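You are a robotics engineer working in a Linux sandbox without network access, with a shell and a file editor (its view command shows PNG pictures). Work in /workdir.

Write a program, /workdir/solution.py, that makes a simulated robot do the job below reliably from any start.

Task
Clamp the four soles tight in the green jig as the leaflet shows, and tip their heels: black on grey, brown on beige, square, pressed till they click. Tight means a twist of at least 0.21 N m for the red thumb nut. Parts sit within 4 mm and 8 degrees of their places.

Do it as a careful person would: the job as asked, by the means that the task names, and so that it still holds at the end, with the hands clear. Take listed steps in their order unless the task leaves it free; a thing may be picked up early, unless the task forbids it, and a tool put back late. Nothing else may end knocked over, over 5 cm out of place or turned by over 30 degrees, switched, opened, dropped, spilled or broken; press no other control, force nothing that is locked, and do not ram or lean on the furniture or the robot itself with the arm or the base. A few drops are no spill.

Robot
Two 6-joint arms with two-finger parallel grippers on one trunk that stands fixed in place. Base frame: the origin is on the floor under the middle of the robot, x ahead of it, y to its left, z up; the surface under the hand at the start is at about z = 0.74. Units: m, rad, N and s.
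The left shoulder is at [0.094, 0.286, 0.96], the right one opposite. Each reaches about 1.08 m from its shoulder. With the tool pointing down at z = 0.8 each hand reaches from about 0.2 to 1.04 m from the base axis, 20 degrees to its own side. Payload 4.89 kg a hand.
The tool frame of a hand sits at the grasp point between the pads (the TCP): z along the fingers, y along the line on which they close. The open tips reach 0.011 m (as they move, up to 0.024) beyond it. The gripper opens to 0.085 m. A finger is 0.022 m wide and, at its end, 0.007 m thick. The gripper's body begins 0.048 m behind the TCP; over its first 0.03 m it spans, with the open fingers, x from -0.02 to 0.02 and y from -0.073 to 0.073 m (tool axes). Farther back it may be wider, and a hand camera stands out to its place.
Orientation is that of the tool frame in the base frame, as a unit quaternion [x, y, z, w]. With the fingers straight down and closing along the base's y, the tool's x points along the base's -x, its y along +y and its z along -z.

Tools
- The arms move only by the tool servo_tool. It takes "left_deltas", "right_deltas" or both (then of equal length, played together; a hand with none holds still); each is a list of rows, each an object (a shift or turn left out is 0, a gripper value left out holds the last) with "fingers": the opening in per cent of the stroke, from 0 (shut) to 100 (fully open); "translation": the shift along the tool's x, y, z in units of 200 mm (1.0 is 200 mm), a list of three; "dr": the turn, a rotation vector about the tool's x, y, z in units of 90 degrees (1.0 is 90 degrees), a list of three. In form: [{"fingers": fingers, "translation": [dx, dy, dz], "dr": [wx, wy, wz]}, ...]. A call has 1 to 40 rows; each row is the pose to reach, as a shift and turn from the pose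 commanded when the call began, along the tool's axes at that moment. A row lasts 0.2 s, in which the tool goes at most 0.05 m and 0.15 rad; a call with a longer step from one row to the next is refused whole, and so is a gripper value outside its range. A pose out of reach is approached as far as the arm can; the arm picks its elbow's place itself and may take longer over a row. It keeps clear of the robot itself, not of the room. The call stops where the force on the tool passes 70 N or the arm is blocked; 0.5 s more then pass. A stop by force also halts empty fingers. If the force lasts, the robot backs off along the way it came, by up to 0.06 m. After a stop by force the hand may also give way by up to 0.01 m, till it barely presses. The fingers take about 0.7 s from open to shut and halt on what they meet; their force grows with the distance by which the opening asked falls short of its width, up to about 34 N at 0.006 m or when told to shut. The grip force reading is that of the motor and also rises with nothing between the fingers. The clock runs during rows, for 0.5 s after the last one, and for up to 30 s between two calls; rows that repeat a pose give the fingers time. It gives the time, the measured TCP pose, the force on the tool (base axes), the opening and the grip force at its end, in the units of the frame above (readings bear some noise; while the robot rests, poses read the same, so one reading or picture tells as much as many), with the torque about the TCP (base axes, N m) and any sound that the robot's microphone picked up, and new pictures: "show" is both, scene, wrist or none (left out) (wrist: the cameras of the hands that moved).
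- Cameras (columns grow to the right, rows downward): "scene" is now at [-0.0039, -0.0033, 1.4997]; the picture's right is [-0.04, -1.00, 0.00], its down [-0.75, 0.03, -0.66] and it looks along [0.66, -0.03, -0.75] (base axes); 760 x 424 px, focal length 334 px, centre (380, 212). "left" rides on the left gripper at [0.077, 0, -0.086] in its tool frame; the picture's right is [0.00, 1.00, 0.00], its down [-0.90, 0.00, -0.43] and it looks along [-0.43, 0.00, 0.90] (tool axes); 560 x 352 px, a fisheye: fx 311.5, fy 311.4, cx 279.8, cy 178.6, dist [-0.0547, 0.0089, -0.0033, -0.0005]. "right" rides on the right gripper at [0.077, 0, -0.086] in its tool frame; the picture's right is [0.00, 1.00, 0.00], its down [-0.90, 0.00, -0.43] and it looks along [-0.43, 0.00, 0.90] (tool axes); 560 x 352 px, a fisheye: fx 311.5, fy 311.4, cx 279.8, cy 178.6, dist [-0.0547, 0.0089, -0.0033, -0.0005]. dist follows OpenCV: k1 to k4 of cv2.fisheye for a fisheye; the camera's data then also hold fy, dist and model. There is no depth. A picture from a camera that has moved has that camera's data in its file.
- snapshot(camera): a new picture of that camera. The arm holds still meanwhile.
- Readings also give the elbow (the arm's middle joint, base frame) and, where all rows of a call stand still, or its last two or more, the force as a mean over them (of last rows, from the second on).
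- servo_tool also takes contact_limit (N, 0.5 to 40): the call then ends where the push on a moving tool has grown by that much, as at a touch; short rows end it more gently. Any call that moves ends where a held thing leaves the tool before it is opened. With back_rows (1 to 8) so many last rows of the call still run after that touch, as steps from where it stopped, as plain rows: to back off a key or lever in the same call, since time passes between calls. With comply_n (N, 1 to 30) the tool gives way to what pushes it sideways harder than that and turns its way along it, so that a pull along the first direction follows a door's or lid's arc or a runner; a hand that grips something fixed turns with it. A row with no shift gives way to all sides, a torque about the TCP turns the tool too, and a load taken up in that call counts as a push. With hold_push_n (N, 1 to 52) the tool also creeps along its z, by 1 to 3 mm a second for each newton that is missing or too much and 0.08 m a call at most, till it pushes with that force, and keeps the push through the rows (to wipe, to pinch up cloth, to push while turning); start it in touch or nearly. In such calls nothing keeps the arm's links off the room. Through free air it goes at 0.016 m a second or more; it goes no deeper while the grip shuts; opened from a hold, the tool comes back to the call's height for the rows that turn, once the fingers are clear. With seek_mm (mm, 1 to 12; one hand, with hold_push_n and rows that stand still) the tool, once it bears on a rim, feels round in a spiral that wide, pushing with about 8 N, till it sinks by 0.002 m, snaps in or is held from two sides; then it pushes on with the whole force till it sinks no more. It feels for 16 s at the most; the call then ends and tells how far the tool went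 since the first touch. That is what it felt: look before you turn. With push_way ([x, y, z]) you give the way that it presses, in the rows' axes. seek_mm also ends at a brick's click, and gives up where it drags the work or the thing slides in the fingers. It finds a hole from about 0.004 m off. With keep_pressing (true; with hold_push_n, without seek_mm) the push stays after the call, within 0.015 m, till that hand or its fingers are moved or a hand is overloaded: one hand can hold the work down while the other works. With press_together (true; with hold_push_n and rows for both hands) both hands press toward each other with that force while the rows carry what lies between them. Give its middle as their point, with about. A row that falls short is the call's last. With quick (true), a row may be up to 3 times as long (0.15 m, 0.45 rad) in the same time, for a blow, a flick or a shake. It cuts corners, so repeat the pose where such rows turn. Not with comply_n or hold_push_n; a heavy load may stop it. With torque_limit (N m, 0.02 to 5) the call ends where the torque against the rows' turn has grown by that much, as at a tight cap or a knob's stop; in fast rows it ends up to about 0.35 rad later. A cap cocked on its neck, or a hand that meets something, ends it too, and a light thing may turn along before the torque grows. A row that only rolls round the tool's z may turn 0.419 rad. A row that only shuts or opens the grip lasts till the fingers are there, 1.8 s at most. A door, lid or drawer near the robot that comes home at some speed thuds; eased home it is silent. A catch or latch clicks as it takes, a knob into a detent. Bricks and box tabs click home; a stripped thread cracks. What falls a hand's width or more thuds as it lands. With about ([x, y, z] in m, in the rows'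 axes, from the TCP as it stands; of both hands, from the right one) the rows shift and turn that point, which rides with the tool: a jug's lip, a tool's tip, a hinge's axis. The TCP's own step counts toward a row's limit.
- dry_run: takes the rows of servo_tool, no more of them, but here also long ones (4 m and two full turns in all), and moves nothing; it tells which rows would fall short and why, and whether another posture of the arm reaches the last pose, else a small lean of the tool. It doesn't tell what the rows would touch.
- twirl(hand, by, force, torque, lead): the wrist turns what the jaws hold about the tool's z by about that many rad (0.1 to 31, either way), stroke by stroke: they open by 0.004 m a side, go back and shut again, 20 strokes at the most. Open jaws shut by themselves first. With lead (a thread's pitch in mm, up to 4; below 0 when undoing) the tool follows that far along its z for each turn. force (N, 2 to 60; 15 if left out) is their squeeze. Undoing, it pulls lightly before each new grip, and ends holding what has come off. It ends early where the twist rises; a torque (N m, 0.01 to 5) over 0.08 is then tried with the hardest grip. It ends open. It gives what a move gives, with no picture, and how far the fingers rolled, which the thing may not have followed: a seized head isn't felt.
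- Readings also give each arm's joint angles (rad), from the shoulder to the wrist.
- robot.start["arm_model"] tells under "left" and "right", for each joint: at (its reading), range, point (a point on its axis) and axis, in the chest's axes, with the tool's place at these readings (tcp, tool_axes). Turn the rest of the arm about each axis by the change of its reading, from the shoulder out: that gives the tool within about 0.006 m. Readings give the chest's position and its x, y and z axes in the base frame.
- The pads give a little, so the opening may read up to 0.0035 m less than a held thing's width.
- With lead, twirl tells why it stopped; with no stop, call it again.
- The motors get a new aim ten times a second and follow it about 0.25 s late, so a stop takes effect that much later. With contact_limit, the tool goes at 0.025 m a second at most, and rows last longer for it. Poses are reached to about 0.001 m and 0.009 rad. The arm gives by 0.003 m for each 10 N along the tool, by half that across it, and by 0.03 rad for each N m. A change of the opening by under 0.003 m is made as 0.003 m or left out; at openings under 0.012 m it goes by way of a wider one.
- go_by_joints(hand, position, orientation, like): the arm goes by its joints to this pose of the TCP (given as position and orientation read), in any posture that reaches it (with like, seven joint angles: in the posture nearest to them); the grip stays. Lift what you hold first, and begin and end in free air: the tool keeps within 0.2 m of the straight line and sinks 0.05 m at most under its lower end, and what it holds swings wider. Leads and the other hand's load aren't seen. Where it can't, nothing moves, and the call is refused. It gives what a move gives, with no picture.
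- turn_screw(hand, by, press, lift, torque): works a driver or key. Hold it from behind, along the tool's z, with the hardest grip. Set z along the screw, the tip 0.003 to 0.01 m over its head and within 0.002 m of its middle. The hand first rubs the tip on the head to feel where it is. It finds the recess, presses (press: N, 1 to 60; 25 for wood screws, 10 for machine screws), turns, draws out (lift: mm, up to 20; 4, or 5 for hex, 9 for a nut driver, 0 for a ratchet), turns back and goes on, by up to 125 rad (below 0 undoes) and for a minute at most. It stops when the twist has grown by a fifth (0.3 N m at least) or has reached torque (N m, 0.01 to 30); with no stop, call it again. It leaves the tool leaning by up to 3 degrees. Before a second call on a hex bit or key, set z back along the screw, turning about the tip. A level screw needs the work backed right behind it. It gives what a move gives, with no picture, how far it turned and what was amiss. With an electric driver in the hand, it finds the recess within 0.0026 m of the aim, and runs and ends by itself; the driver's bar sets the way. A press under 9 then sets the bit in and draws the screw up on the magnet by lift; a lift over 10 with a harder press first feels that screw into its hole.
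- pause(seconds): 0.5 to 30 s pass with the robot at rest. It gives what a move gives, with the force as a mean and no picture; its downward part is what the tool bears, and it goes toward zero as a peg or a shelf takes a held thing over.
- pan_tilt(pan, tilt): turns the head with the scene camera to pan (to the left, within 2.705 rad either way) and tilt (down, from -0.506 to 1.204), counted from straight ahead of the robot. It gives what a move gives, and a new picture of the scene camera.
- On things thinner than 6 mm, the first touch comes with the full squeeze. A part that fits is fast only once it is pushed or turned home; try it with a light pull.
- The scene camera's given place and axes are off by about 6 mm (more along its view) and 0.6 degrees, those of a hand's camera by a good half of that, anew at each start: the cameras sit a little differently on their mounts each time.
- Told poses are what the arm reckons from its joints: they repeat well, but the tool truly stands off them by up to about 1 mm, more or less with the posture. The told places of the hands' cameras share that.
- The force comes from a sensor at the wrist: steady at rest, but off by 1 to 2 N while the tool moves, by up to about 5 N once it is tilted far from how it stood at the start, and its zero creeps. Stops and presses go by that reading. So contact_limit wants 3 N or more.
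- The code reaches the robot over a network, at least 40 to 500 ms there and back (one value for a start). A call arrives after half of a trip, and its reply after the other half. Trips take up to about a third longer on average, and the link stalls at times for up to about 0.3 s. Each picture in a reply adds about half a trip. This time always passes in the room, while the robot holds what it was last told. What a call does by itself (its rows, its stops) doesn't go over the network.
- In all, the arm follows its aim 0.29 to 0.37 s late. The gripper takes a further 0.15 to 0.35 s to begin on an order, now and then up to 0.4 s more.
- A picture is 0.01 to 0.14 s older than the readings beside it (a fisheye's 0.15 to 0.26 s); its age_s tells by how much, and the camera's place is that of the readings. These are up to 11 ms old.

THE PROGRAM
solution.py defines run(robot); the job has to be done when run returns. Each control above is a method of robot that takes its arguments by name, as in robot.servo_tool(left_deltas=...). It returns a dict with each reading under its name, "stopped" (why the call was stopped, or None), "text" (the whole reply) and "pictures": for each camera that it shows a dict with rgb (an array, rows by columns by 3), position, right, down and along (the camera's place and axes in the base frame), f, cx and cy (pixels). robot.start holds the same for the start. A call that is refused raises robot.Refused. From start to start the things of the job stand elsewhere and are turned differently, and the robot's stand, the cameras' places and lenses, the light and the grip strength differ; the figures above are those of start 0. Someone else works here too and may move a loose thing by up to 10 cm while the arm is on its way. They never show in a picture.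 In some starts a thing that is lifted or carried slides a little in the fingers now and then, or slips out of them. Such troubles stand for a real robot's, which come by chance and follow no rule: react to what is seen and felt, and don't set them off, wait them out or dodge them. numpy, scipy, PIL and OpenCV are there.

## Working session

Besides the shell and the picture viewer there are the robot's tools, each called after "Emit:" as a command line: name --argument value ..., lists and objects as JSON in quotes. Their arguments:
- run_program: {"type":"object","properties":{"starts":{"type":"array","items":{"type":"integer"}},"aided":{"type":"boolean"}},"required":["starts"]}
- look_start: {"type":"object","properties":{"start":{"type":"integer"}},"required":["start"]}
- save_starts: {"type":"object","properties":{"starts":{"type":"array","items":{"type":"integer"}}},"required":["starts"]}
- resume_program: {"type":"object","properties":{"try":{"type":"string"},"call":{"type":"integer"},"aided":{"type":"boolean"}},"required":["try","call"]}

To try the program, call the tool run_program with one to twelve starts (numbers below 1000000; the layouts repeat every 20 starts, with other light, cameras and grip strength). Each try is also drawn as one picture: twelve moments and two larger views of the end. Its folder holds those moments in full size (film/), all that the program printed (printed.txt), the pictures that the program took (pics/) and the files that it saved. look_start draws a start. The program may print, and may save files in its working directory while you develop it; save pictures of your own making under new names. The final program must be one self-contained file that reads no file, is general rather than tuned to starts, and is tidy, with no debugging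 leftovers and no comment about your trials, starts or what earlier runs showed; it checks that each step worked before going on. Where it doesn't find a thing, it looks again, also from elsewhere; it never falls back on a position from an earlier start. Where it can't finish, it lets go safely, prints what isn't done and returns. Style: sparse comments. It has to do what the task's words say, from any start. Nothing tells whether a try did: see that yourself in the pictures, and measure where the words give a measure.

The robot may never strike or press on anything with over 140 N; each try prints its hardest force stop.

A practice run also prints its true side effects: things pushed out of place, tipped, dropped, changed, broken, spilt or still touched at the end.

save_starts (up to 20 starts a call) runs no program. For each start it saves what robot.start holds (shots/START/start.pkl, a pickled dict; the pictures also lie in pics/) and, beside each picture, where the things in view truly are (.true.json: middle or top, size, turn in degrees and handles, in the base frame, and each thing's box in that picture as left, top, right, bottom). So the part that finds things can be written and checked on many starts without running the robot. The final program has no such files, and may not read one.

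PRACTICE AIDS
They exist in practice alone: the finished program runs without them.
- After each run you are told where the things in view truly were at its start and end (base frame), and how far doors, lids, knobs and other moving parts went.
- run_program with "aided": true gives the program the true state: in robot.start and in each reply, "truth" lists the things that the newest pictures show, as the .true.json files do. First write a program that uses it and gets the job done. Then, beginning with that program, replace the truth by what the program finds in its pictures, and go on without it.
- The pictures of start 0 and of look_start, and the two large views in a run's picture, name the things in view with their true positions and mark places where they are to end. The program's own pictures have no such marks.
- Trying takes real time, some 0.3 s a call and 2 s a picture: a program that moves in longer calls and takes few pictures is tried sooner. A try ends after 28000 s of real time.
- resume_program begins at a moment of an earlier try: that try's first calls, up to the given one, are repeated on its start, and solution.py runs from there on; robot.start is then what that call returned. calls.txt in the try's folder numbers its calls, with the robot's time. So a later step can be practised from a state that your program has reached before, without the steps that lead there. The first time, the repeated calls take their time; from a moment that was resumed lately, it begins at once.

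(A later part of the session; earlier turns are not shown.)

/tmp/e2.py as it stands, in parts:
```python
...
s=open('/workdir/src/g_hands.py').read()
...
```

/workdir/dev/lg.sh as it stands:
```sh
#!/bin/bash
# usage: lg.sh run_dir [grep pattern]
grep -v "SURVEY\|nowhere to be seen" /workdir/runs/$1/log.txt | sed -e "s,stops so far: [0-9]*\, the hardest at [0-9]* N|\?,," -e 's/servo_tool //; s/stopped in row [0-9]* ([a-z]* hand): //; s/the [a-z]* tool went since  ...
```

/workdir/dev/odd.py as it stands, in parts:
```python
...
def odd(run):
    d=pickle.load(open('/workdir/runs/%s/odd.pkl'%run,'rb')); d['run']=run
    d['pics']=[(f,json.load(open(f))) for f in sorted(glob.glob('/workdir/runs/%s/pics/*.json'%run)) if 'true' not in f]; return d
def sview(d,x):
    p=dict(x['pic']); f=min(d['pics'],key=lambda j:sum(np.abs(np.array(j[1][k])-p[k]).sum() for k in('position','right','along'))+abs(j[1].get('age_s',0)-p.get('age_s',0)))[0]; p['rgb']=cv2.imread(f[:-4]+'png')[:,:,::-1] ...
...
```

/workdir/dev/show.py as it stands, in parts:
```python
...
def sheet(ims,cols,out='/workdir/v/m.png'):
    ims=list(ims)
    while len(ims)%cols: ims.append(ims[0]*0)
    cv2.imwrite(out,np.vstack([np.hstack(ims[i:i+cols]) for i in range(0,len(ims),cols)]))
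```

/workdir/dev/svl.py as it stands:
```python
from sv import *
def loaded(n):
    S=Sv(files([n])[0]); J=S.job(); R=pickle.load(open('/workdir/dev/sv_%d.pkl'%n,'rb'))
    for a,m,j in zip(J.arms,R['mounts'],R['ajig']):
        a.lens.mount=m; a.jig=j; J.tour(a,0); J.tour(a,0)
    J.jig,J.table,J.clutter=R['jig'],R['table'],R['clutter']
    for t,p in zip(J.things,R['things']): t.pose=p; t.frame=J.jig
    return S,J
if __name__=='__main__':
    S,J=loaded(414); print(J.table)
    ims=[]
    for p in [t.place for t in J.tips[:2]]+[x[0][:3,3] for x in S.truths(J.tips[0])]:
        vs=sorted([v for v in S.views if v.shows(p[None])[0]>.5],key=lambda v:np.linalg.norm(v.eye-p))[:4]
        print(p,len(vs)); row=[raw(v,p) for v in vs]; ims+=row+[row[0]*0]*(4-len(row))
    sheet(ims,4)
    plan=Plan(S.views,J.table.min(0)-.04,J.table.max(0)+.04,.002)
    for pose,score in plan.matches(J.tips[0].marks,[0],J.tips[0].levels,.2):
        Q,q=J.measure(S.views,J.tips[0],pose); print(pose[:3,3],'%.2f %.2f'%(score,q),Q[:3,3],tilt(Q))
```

Emit:
run_program --starts '[532,521,525,526,531,533]' --aided true

```text
start 532: the program ran to its end; ended at 1352 s after 416 calls; force stops 4, the hardest at 70 N; side effects: none; picture: runs/034_start532/film.png
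truly, at the start (base frame, m): left grey sandal sole middle [0.718, 0.413, 0.763], turned -178.0 degrees; right grey sandal sole middle [0.718, -0.113, 0.763], turned 179.0 degrees; left beige sandal sole middle [0.718, 0.519, 0.763], turned 179.0 degrees; right beige sandal sole middle [0.638, -0.249, 0.763], turned 177.0 degrees; clamp bar middle [0.9, 0.15, 0.747], turned -90.0 degrees; red thumb nut middle [0.964, 0.457, 0.749], turned -153.0 degrees; red thumb nut middle [0.726, 0.599, 0.749], turned 90.0 degrees; black peg tip middle [0.809, 0.071, 0.76], turned -97.0 degrees; black peg tip middle [0.739, 0.161, 0.76], turned -86.0 degrees; brown peg tip middle [0.954, -0.099, 0.748], turned -128.0 degrees; brown peg tip middle [0.669, -0.002, 0.76], turned 158.0 degrees; seat core middle [0.65, 0.675, 0.748], turned -90.0 degrees; cavity block middle [0.65, 0.752, 0.766], turned -90.0 degrees
truly, at the end (base frame, m): left grey sandal sole middle [0.718, 0.294, 0.775], turned -180.0 degrees; right grey sandal sole middle [0.719, 0.196, 0.775], turned -180.0 degrees; left beige sandal sole middle [0.718, 0.104, 0.775], turned -180.0 degrees; right beige sandal sole middle [0.719, 0.006, 0.775], turned -180.0 degrees; clamp bar middle [0.758, 0.15, 0.773], turned -90.0 degrees; red thumb nut middle [0.964, 0.457, 0.749], turned -153.0 degrees; red thumb nut middle [0.726, 0.599, 0.749], turned 90.0 degrees; black peg tip middle [0.457, 0.001, 0.749], turned -90.0 degrees; black peg tip middle [0.457, 0.1, 0.749], turned -91.0 degrees; brown peg tip middle [0.954, -0.099, 0.748], turned -128.0 degrees; brown peg tip middle [0.498, -0.08, 0.746], turned 177.0 degrees; seat core middle [0.65, 0.675, 0.748], turned -90.0 degrees; cavity block middle [0.65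, 0.752, 0.766], turned -90.0 degrees; water coupling middle [0.745, 0.675, 0.772], turned 90.0 degrees; cavity block middle [0.75, 0.752, 0.766], turned 90.0 degrees
Trying to move the brown tip aside: the brown tip slipped out.
Trying to put the left grey sole in its place: the left grey sole slipped out.
Trying to put the left grey sole in its place: the left grey sole wasn't caught.
Trying to put the left beige sole in its place: the left beige sole slipped out.
Trying to put the right beige sole in its place: the right beige sole slipped out.
Trying to put the clamp bar in its place: the clamp bar slipped out.
Trying to put the clamp bar in its place: the clamp bar slipped out.
Trying to put the clamp bar in its place: the clamp bar slipped out.
The soles are clamped and the heels are tipped.

start 521: the program ran to its end; ended at 1425 s after 356 calls; force stops 0; side effects: none; picture: runs/034_start521/film.png
truly, at the start (base frame, m): left grey sandal sole middle [0.624, 0.363, 0.763], turned 179.0 degrees; right grey sandal sole middle [0.611, -0.16, 0.763], turned 180.0 degrees; left beige sandal sole middle [0.585, 0.5, 0.763], turned 163.0 degrees; right beige sandal sole middle [0.581, -0.275, 0.763], turned 175.0 degrees; clamp bar middle [0.808, 0.079, 0.747], turned -91.0 degrees; red thumb nut middle [0.878, 0.485, 0.749], turned -140.0 degrees; red thumb nut middle [0.888, 0.388, 0.749], turned -25.0 degrees; black peg tip middle [0.694, 0.002, 0.76], turned -5.0 degrees; black peg tip middle [0.612, -0.066, 0.76], turned 38.0 degrees; brown peg tip middle [0.771, 0.065, 0.748], turned -88.0 degrees; brown peg tip middle [0.747, -0.343, 0.748], turned 85.0 degrees; seat core middle [0.55, 0.625, 0.748], turned -90.0 degrees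; water coupling middle [0.645, 0.625, 0.772], turned 90.0 degrees; copper sprue bush middle [0.7, 0.625, 0.762], turned -90.0 degrees; tip holder middle [0.805, -0.215, 0.753], turned -90.0 degrees; drilled holder middle [0.705, 0.625, 0.753], turned -90.0 degrees
truly, at the end (base frame, m): left grey sandal sole middle [0.619, 0.243, 0.775], turned -180.0 degrees; right grey sandal sole middle [0.619, 0.147, 0.775], turned 180.0 degrees; left beige sandal sole middle [0.499, 0.312, 0.768], turned -175.0 degrees; right beige sandal sole middle [0.581, -0.275, 0.763], turned 175.0 degrees; clamp bar middle [0.308, 0.049, 0.747], turned -90.0 degrees; red thumb nut middle [0.878, 0.485, 0.749], turned -140.0 degrees; red thumb nut middle [0.888, 0.388, 0.749], turned -25.0 degrees; black peg tip middle [0.358, 0.0, 0.749], turned 0.0 degrees; black peg tip middle [0.357, -0.1, 0.748], turned 0.0 degrees; brown peg tip middle [0.357, 0.1, 0.749], turned -90.0 degrees; seat core middle [0.55, 0.625, 0.748], turned -90.0 degrees; cavity block middle [0.55, 0.702, 0.766], turned -90.0 degrees; water coupling middle [0.645, 0.625, 0.772], turned 90.0 degrees; brass thumb nut middle [0.53, 0.79, 0.749], turned 90.0 degrees; cavity block middle [0.65, 0.702, 0.766], turned 90.0 degrees; copper sprue bush middle [0.7, 0.625, 0.762], turned -90.0 degrees
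Trying to put the left grey sole in its place: the left grey sole slipped out.
Trying to put the right grey sole in its place: the right grey sole slipped out.
Trying to put the left beige sole in its place: the left beige sole slipped out.
Trying to put the left beige sole in its place: the left beige sole is gone.
Trying to put the left beige sole in its place: the left beige sole is gone.
Trying to put the left beige sole in its place: the left beige sole is gone.
Trying to put the left beige sole in its place: the left beige sole is gone.
Trying to put the left beige sole in its place: the left beige sole is gone.
Not done: find the left beige sole; put the left beige sole in its place; put the right beige sole in its place; put the clamp bar in its place.

start 525: the program ran to its end; ended at 1168 s after 303 calls; force stops 0; side effects: none; picture: runs/034_start525/film.png
truly, at the start (base frame, m): left grey sandal sole middle [0.618, 0.363, 0.763], turned -178.0 degrees; right grey sandal sole middle [0.595, -0.167, 0.763], turned 175.0 degrees; left beige sandal sole middle [0.548, 0.494, 0.763], turned -179.0 degrees; right beige sandal sole middle [0.606, -0.32, 0.763], turned 20.0 degrees; clamp bar middle [0.806, 0.137, 0.747], turned -91.0 degrees; red thumb nut middle [0.947, 0.369, 0.749], turned -80.0 degrees; red thumb nut middle [0.79, 0.406, 0.749], turned 94.0 degrees; black peg tip middle [0.605, -0.004, 0.76], turned -104.0 degrees; black peg tip middle [0.833, -0.154, 0.748], turned -100.0 degrees; brown peg tip middle [0.704, 0.012, 0.76], turned -128.0 degrees; brown peg tip middle [0.772, 0.008, 0.748], turned 123.0 degrees; water coupling middle [0.645, 0.625, 0.772], turned 90.0 degrees; seat core middle [0.55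, 0.625, 0.748], turned -90.0 degrees; copper sprue bush middle [0.7, 0.625, 0.762], turned -90.0 degrees; drilled holder middle [0.705, 0.625, 0.753], turned -90.0 degrees; guide pillar middle [0.765, 0.625, 0.792], turned -90.0 degrees
truly, at the end (base frame, m): left grey sandal sole middle [0.619, 0.245, 0.775], turned 180.0 degrees; right grey sandal sole middle [0.619, 0.147, 0.775], turned 180.0 degrees; left beige sandal sole middle [0.619, 0.055, 0.775], turned 180.0 degrees; right beige sandal sole middle [0.619, -0.044, 0.775], turned -180.0 degrees; clamp bar middle [0.641, 0.103, 0.781], turned -90.0 degrees; red thumb nut middle [0.947, 0.369, 0.749], turned -80.0 degrees; red thumb nut middle [0.79, 0.406, 0.749], turned 94.0 degrees; black peg tip middle [0.357, 0.0, 0.748], turned -90.0 degrees; black peg tip middle [0.833, -0.154, 0.748], turned -100.0 degrees; brown peg tip middle [0.357, 0.1, 0.749], turned -180.0 degrees; brown peg tip middle [0.356, -0.1, 0.748], turned 90.0 degrees; seat core middle [0.55, 0.625, 0.748], turned -90.0 degrees; cavity block middle [0.55, 0.702, 0.766], turned -90.0 degrees; water coupling middle [0.645, 0.625, 0.772], turned 90.0 degrees; brass thumb nut middle [0.53, 0.79, 0.749], turned 90.0 degrees; cavity block middle [0.65, 0.702, 0.766], turned 90.0 degrees
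Trying to put the clamp bar in its place: the clamp bar slipped out.
Trying to move the clamp bar aside: the clamp bar wasn't caught.
Trying to put the clamp bar in its place: the clamp bar is gone.
Not done: find the clamp bar; put the clamp bar in its place.

start 526: the program ran to its end; ended at 1007 s after 274 calls; force stops 0; side effects: none; picture: runs/034_start526/film.png
truly, at the start (base frame, m): left grey sandal sole middle [0.571, 0.26, 0.763], turned -179.0 degrees; right grey sandal sole middle [0.668, -0.263, 0.763], turned 179.0 degrees; left beige sandal sole middle [0.665, 0.368, 0.763], turned 179.0 degrees; right beige sandal sole middle [0.666, -0.372, 0.763], turned 179.0 degrees; clamp bar middle [0.85, 0.0, 0.747], turned -90.0 degrees; red thumb nut middle [0.651, 0.457, 0.749], turned 31.0 degrees; red thumb nut middle [0.883, 0.402, 0.749], turned 120.0 degrees; black peg tip middle [0.713, -0.073, 0.76], turned 75.0 degrees; black peg tip middle [0.854, -0.2, 0.748], turned 110.0 degrees; brown peg tip middle [0.776, 0.143, 0.76], turned 66.0 degrees; brown peg tip middle [0.634, -0.445, 0.748], turned -79.0 degrees; tip holder middle [0.855, -0.315, 0.753], turned -90.0 degrees; tipping leaflet middle [0.98, 0.007, 0.873], turned -90.0 degrees
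truly, at the end (base frame, m): left grey sandal sole middle [0.669, 0.144, 0.775], turned 180.0 degrees; right grey sandal sole middle [0.668, 0.047, 0.775], turned -180.0 degrees; left beige sandal sole middle [0.669, -0.047, 0.775], turned 180.0 degrees; right beige sandal sole middle [0.669, -0.144, 0.775], turned -180.0 degrees; clamp bar middle [0.819, 0.0, 0.752], turned -90.0 degrees; red thumb nut middle [0.651, 0.457, 0.749], turned 31.0 degrees; red thumb nut middle [0.883, 0.402, 0.749], turned 120.0 degrees; black peg tip middle [0.407, 0.0, 0.749], turned 0.0 degrees; black peg tip middle [0.854, -0.2, 0.748], turned 110.0 degrees; brown peg tip middle [0.407, 0.099, 0.749], turned 90.0 degrees; brown peg tip middle [0.634, -0.445, 0.748], turned -79.0 degrees; cavity block middle [0.6, 0.602, 0.766], turned -90.0 degrees; brass thumb nut middle [0.58, 0.69, 0.749], turned 90.0 degrees; seat core middle [0.6, 0.525, 0.748], turned -90.0 degrees; core pin middle [0.58, 0.765, 0.758], turned -90.0 degrees; water coupling middle [0.695, 0.525, 0.772], turned 90.0 degrees
Trying to put the right grey sole in its place: the right grey sole slipped out.
Trying to put the right grey sole in its place: the right grey sole slipped out.
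Trying to put the left beige sole in its place: the left beige sole slipped out.
Trying to put the clamp bar in its place: the clamp bar is gone.
Not done: find the clamp bar; put the clamp bar in its place.

start 531: the program ran to its end; ended at 1144 s after 321 calls; force stops 0; side effects: none; picture: runs/034_start531/film.png
truly, at the start (base frame, m): left grey sandal sole middle [0.701, 0.365, 0.763], turned -179.0 degrees; right grey sandal sole middle [0.696, -0.164, 0.763], turned 179.0 degrees; left beige sandal sole middle [0.74, 0.508, 0.763], turned 1.0 degrees; right beige sandal sole middle [0.718, -0.268, 0.763], turned -179.0 degrees; clamp bar middle [0.902, 0.132, 0.747], turned -92.0 degrees; red thumb nut middle [0.902, 0.4, 0.749], turned 18.0 degrees; red thumb nut middle [0.899, 0.341, 0.749], turned 84.0 degrees; black peg tip middle [0.91, 0.098, 0.762], turned 8.0 degrees; black peg tip middle [0.987, -0.242, 0.748], turned -3.0 degrees; brown peg tip middle [0.846, 0.061, 0.76], turned -127.0 degrees; brown peg tip middle [0.749, -0.344, 0.748], turned -119.0 degrees; water coupling middle [0.745, 0.625, 0.772], turned 90.0 degrees; seat core middle [0.65, 0.625, 0.748], turned -90.0 degrees; copper sprue bush middle [0.8, 0.625, 0.762], turned -90.0 degrees; guide pillar middle [0.865, 0.625, 0.792], turned -90.0 degrees; drilled holder middle [0.805, 0.625, 0.753], turned -90.0 degrees
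truly, at the end (base frame, m): left grey sandal sole middle [0.719, 0.244, 0.775], turned 180.0 degrees; right grey sandal sole middle [0.719, 0.146, 0.775], turned -180.0 degrees; left beige sandal sole middle [0.718, 0.054, 0.775], turned 180.0 degrees; right beige sandal sole middle [0.719, -0.044, 0.775], turned -180.0 degrees; clamp bar middle [0.758, 0.1, 0.773], turned -90.0 degrees; red thumb nut middle [0.902, 0.4, 0.749], turned 18.0 degrees; red thumb nut middle [0.899, 0.341, 0.749], turned 84.0 degrees; black peg tip middle [0.408, -0.05, 0.749], turned 0.0 degrees; black peg tip middle [0.987, -0.242, 0.748], turned -3.0 degrees; brown peg tip middle [0.461, 0.098, 0.746], turned -82.0 degrees; seat core middle [0.65, 0.625, 0.748], turned -90.0 degrees; cavity block middle [0.65, 0.702, 0.766], turned -90.0 degrees; brass thumb nut middle [0.63, 0.79, 0.749], turned 90.0 degrees; water coupling middle [0.745, 0.625, 0.772], turned 90.0 degrees; cavity block middle [0.75, 0.702, 0.766], turned 90.0 degrees; core pin middle [0.63, 0.865, 0.758], turned -90.0 degrees
Trying to put the left grey sole in its place: the left grey sole slipped out.
Trying to put the right grey sole in its place: the right grey sole slipped out.
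Trying to put the left beige sole in its place: the left beige sole wasn't caught.
Trying to put the right beige sole in its place: the right beige sole slipped out.
Trying to put the clamp bar in its place: the clamp bar slipped out.
Trying to put the clamp bar in its place: the clamp bar slipped out.
Trying to put the clamp bar in its place: the clamp bar slipped out.
The soles are clamped and the heels are tipped.

start 533: the program ran to its end; ended at 536 s after 157 calls; force stops 0; side effects: none; picture: runs/034_start533/film.png
truly, at the start (base frame, m): left grey sandal sole middle [0.613, 0.339, 0.763], turned 178.0 degrees; right grey sandal sole middle [0.608, -0.207, 0.763], turned 177.0 degrees; left beige sandal sole middle [0.698, 0.463, 0.763], turned 5.0 degrees; right beige sandal sole middle [0.632, -0.351, 0.763], turned -5.0 degrees; clamp bar middle [0.851, 0.032, 0.747], turned -90.0 degrees; red thumb nut middle [0.888, 0.412, 0.749], turned 134.0 degrees; red thumb nut middle [0.884, 0.353, 0.749], turned 95.0 degrees; black peg tip middle [0.831, -0.37, 0.748], turned 59.0 degrees; black peg tip middle [0.84, -0.059, 0.762], turned 136.0 degrees; brown peg tip middle [0.931, -0.196, 0.76], turned -25.0 degrees; brown peg tip middle [0.881, -0.287, 0.748], turned -85.0 degrees; water coupling middle [0.695, 0.575, 0.772], turned 90.0 degrees; seat core middle [0.6, 0.575, 0.748], turned -90.0 degrees; copper sprue bush middle [0.75, 0.575, 0.762], turned -90.0 degrees; guide pillar middle [0.815, 0.575, 0.792], turned -90.0 degrees; drilled holder middle [0.755, 0.575, 0.753], turned -90.0 degrees
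truly, at the end (base frame, m): left grey sandal sole middle [0.668, 0.194, 0.775], turned -180.0 degrees; right grey sandal sole middle [0.668, 0.096, 0.775], turned -180.0 degrees; left beige sandal sole middle [0.668, 0.004, 0.775], turned -180.0 degrees; right beige sandal sole middle [0.668, -0.093, 0.775], turned -180.0 degrees; clamp bar middle [0.708, 0.05, 0.773], turned -90.0 degrees; red thumb nut middle [0.888, 0.412, 0.749], turned 134.0 degrees; red thumb nut middle [0.884, 0.353, 0.749], turned 95.0 degrees; black peg tip middle [0.831, -0.37, 0.748], turned 59.0 degrees; black peg tip middle [0.408, 0.0, 0.749], turned -180.0 degrees; brown peg tip middle [0.931, -0.196, 0.76], turned -25.0 degrees; brown peg tip middle [0.881, -0.287, 0.748], turned -85.0 degrees; cavity block middle [0.6, 0.652, 0.766], turned -90.0 degrees; seat core middle [0.6, 0.575, 0.748], turned -90.0 degrees; brass thumb nut middle [0.58, 0.74, 0.749], turned 90.0 degrees; water coupling middle [0.695, 0.575, 0.772], turned 90.0 degrees; core pin middle [0.58, 0.815, 0.758], turned -90.0 degrees
Trying to put the right beige sole in its place: the right beige sole wasn't caught.
Trying to put the clamp bar in its place: the clamp bar slipped out.
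The soles are clamped and the heels are tipped.
```

```bash
cd /workdir; dev/lg.sh 034_start521 "beige sole\|found\|INJECT\|TRUE" 170 | grep -A14 "INJECT left beige" | head -24; echo; dev/lg.sh 034_start525 "" 170 | grep -A22 "INJECT clamp" | head -34; echo;  dev/lg.sh 034_start526 "" 170 | grep -B3 -A14 "INJECT clamp" | head -30; echo; dev/lg.sh 034_start532 "" 170 | grep -B4 -A3 "passed its" | head -50
cd dev; cat > t.py <<'EOF'
from odd import *
ims=[]
for run,name in (('034_start521','left beige sole'),('034_start525','clamp bar'),('034_start526','clamp bar')):
    d=odd(run); s=[s for s in d['seeks'] if s['name']==name][1 if '521' in run else -1]
    for x in s['far'][:3]: ims.append(cv2.resize(np.uint8(sview(d,x).rgb[::-1,::-1,::-1]),(448,282)))
sheet(ims,3)
EOF
python3 t.py
```

```text
[141 478s] INJECT left beige sole [0.4986 0.32 0.7835]
[145 485s] SEEK left beige sole [0.4983 0.3003 0.7987]
[149 499s] found [0.4989 0.3121 0.7451] tilt 1
[149 499s] !! Trying to put the left beige sole in its place: the left beige sole slipped out.
[151 507s] saw left grey sole q0.92 [0.6192 0.2421 0.7519] yaw 0 tilt 0.3 moved 1.2 seat [0.9 -0.6 -0.1] 0.2 TRUE err [0.2 0.3 -0.1] yaw 0.3 tilt 0
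[153 514s] saw right grey sole q0.92 [0.6195 0.1477 0.7521] yaw 0 tilt 0.3 moved 0.4 seat [1. -0. 0.1] -0.0 TRUE err [0.5 -0.5 0.1] yaw 0.1 tilt 0
[153 514s] PUT left beige sole [0.4989 0.3121 0.7451] cpu 77
[155 521s] saw left beige sole q0.75 [0.4992 0.312 0.745] yaw 8 tilt 0.4 moved 0.3 TRUE err [0.1 1.2 0.] yaw 2.8 tilt 18
[155 521s] DRAG left beige sole left [0.5182 0.3165 0.7853] [0. 0. 0.] [0.0067 0.0251 0.]
[161 539s] PUT left beige sole [0.5059 0.3371 0.745] cpu 81
[163 546s] saw left beige sole q0.55 [0.4984 0.3245 0.7444] yaw 1 tilt 0.5 moved 14.7 TRUE err [-0.7 13.7 -0.6] yaw -3.8 tilt 18
[165 554s] saw left beige sole q0.51 [0.4987 0.3247 0.7439] yaw 1 tilt 0.0 moved 14.4 TRUE err [-0.4 13.9 -1.1] yaw -3.8 tilt 18
[165 554s] SEEK left beige sole [0.5059 0.3371 0.745]
[168 568s] found [0.4989 0.3119 0.745] tilt 0
[170 578s] saw left beige sole q0.64 [0.4993 0.3116 0.7437] yaw 8 tilt 1.7 moved 1.4 TRUE err [0.2 0.8 -1.3] yaw 3.0 tilt 18

[154 520s] INJECT clamp bar [0.7194 0.1166 0.8197]
[158 526s] SEEK clamp bar [0.7 0.1111 0.8339]
[162 542s] found [0.6792 0.117 0.769] tilt 1
[162 542s] !! Trying to put the clamp bar in its place: the clamp bar slipped out.
[162 542s] PUT_ASIDE clamp bar [0.6792 0.117 0.769] cpu 81
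[164 556s] saw clamp bar q0.45 [0.6795 0.1167 0.766] yaw 90 tilt 2.0 moved 3.0 seat [16.6 -22.4 -7.] -0.1 TRUE err [2.5 -0.3 -3.] yaw -0.0 tilt 155
[167 576s] saw clamp bar q0.82 [0.6795 0.1169 0.7691] yaw 90 tilt 0.8 moved 0.3 seat [16.8 -22.4 -3.9] -0.0 TRUE err [2.5 -0.1 0.1] yaw 0.0 tilt 155
[167 576s] take left [0.6767 0.1169 0.7954] [1.55 -0.15 -0.11] 0.031 -> [0.4069 0.05 0.7752] [1.57 -0.15 0.] 0.036 False
[171 588s] {} left [0.6764 0.1172 0.7994] F [-0.3, -0.5, -0.7] w 0.0 the held thing left the tool
[172 589s] shut on 0.0 [0.6766 0.1172 0.7994]
[173 590s] !! Trying to move the clamp bar aside: the clamp bar wasn't caught.
[173 590s] PUT_ASIDE clamp bar [0.6795 0.1169 0.7691] cpu 84
[176 603s] saw clamp bar q0.96 [0.6854 0.117 0.7651] yaw 90 tilt 1.1 moved 7.1 TRUE err [0.4 0. 0.1] yaw 0.0 tilt 171
[176 603s] take left [0.6826 0.1173 0.7925] [-1.62 0.45 0.11] 0.036 -> [0.4069 0.0504 0.7764] [-1.57 0.45 -0.] 0.036 False
[182 616s] held w 0.025 off [-0.2 0. 0.]
[186 626s] hover off [0.3 0.2 12.4] w 0.025 
[187 629s] {'cl': 5} left [0.4074 0.051 0.7769] F [-0.3, -1.3, -4.6] w 0.025 touch
[189 632s] PUT left grey sole [0.619 0.2424 0.7519] cpu 87
[192 642s] saw left grey sole q0.92 [0.6191 0.2438 0.752] yaw -0 tilt 0.2 moved 1.4 seat [0.7 1.3 0.] -0.1 TRUE err [0.1 -0. 0.] yaw -0.1 tilt 0
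[192 642s] PUT right grey sole [0.6179 0.1469 0.7517] cpu 87
[195 656s] saw right grey sole q0.90 [0.6192 0.1484 0.7519] yaw -0 tilt 0.2 moved 2.1 seat [0.7 0.9 -0.1] -0.0 TRUE err [0.2 0.2 -0.1] yaw -0.0 tilt 0
[195 656s] PUT left beige sole [0.6187 0.0528 0.7518] cpu 88
[197 663s] saw left beige sole q0.92 [0.6192 0.053 0.752] yaw -0 tilt 0.4 moved 0.6 seat [0.8 0.5 -0.] -0.4 TRUE err [0.2 0.2 -0.] yaw -0.4 tilt 0
--
[206 694s] INJECT clamp bar [0.6444 0.0972 0.816]
[210 700s] SEEK clamp bar [0.6568 0.0991 0.8239]
[214 716s] !! Trying to put the clamp bar in its place: the clamp bar is gone.
[293 1114s] PUT left grey sole [0.6191 0.2438 0.752] cpu 174
[296 1141s] saw left grey sole q0.99 [0.619 0.2434 0.7517] yaw -0 tilt 0.2 moved 0.5 seat [0.6 0.9 -0.3] -0.1 TRUE err [-0. -0.4 -0.3] yaw -0.1 tilt 0
[296 1141s] PUT right grey sole [0.6192 0.1484 0.7519] cpu 174
[298 1148s] saw right grey sole q0.96 [0.6189 0.1484 0.7521] yaw 0 tilt 0.5 moved 0.4 seat [0.5 0.9 0.1] 0.1 TRUE err [-0.1 0.2 0.1] yaw 0.1 tilt 0
[298 1148s] PUT left beige sole [0.6192 0.053 0.752] cpu 175
[300 1155s] saw left beige sole q0.94 [0.6191 0.0538 0.7517] yaw 0 tilt 0.5 moved 0.8 seat [0.7 1.2 -0.3] -0.0 TRUE err [0.1 -0. -0.3] yaw 0.0 tilt 0
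[300 1155s] PUT right beige sole [0.6191 -0.0421 0.7516] cpu 175

[170 530s] saw clamp bar q0.96 [0.8504 0.0004 0.7466] yaw 90 tilt 0.1 moved 1.0 TRUE err [0.4 0.4 -0.4] yaw -0.1 tilt 0
[170 530s] take left [0.8504 0.0004 0.7657] [1.57 -0. -0.] 0.036 -> [0.7073 0.0002 0.7921] [1.57 0. 0.] 0.036 True
[174 538s] held w 0.0239 off [0. -0.2 0.2]
[176 541s] INJECT clamp bar [0.8107 -0.0002 0.8211]
[180 547s] SEEK clamp bar [0.7909 -0. 0.8366]
[184 564s] !! Trying to put the clamp bar in its place: the clamp bar is gone.
[263 946s] PUT left grey sole [0.6693 0.1436 0.7517] cpu 165
[266 975s] saw left grey sole q0.99 [0.6693 0.1435 0.7519] yaw -0 tilt 0.2 moved 0.1 seat [0.6 0.8 -0.1] -0.2 TRUE err [0.3 0.7 -0.1] yaw -0.3 tilt 0
[266 975s] PUT right grey sole [0.6679 0.0481 0.7519] cpu 166
[268 982s] saw right grey sole q0.96 [0.668 0.048 0.7519] yaw 0 tilt 0.4 moved 0.1 seat [-0.7 0.3 -0.1] 0.2 TRUE err [-0. -0.2 -0.1] yaw 0.2 tilt 0
[268 982s] PUT left beige sole [0.6693 -0.048 0.752] cpu 167
[270 988s] saw left beige sole q0.94 [0.6691 -0.0481 0.7519] yaw 0 tilt 0.6 moved 0.2 seat [0.5 -0.8 -0.1] 0.1 TRUE err [0.1 0.1 -0.1] yaw 0.0 tilt 0
[270 988s] PUT right beige sole [0.6684 -0.1429 0.7516] cpu 167
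[273 1002s] saw right beige sole q0.97 [0.6686 -0.1429 0.7517] yaw 0 tilt 0.2 moved 0.3 seat [0.8 -0.3 -0.3] 0.5 TRUE err [-0.4 -0.1 -0.3] yaw 0.5 tilt 0
[274 1007s] !! Not done: find the clamp bar; put the clamp bar in its place.
[274 1007s] END cpu 168

[91 315s] !! Trying to put the left grey sole in its place: the left grey sole slipped out.
[91 315s] PUT left grey sole [0.7162 0.3518 0.7511] cpu 67
[93 324s] saw left grey sole q0.83 [0.7161 0.3516 0.7509] yaw 10 tilt 2.6 moved 0.3 TRUE err [-1.1 1.8 -0.1] yaw 3.4 tilt 21
[93 324s] take left [0.7446 0.3585 0.7762] [0.18 0. -0.] 0.078 -> [0.7471 0.2939 0.7786] [0. 0.05 0.] 0.06 True
[97 333s] {} left [0.7455 0.3573 0.7895] F [2.1, -2.7, 3.7] w 0.0184 the force on the tool passed its limit at 70 N (the readings are from after the stop)
[98 334s] {} left [0.7453 0.3583 0.7858] F [0.1, -0.2, -0.2] w 0.0 
[98 334s] shut on 0.0 [0.7453 0.3583 0.7858]
[99 336s] {} left [0.7453 0.3583 0.7859] F [0.0, -0.2, 0.1] w 0.0785 
--
[219 706s] {} right [0.7308 -0.0111 0.8098] F [0.6, -0.1, 0.1] w 0.0779 
[220 708s] {} right [0.7311 -0.0122 0.8107] F [0.5, -0.1, 0.2] w 0.0779 
[221 709s] {} right [0.7308 -0.0122 0.8097] F [0.5, 0.3, 0.1] w 0.0779 
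[222 712s] {'cl': 5} right [0.7303 -0.0121 0.7865] F [1.1, -0.2, 0.5] w 0.0779 
[223 715s] {} right [0.7306 -0.0112 0.7883] F [1.4, 0.4, 1.1] w 0.0376 the force on the tool passed its limit at 70 N (the readings are from after the stop)
[224 716s] {} right [0.7305 -0.0112 0.7877] F [1.0, -0.1, 1.2] w 0.0376 the force on the tool passed its limit at 70 N (the readings are from after the stop)
[225 718s] {} right [0.7303 -0.0107 0.7878] F [1.2, 0.2, 0.8] w 0.0364 the force on the tool passed its limit at 70 N (the readings are from after the stop)
[225 718s] held w 0.0364 off [-0.5 1.3 1.6]
[226 719s] {} right [0.7301 -0.0113 0.8139] F [0.7, -0.3, -0.9] w 0.0353 
[227 721s] {} right [0.7474 0.0069 0.8069] F [0.4, 0.1, -0.9] w 0.0347 
```

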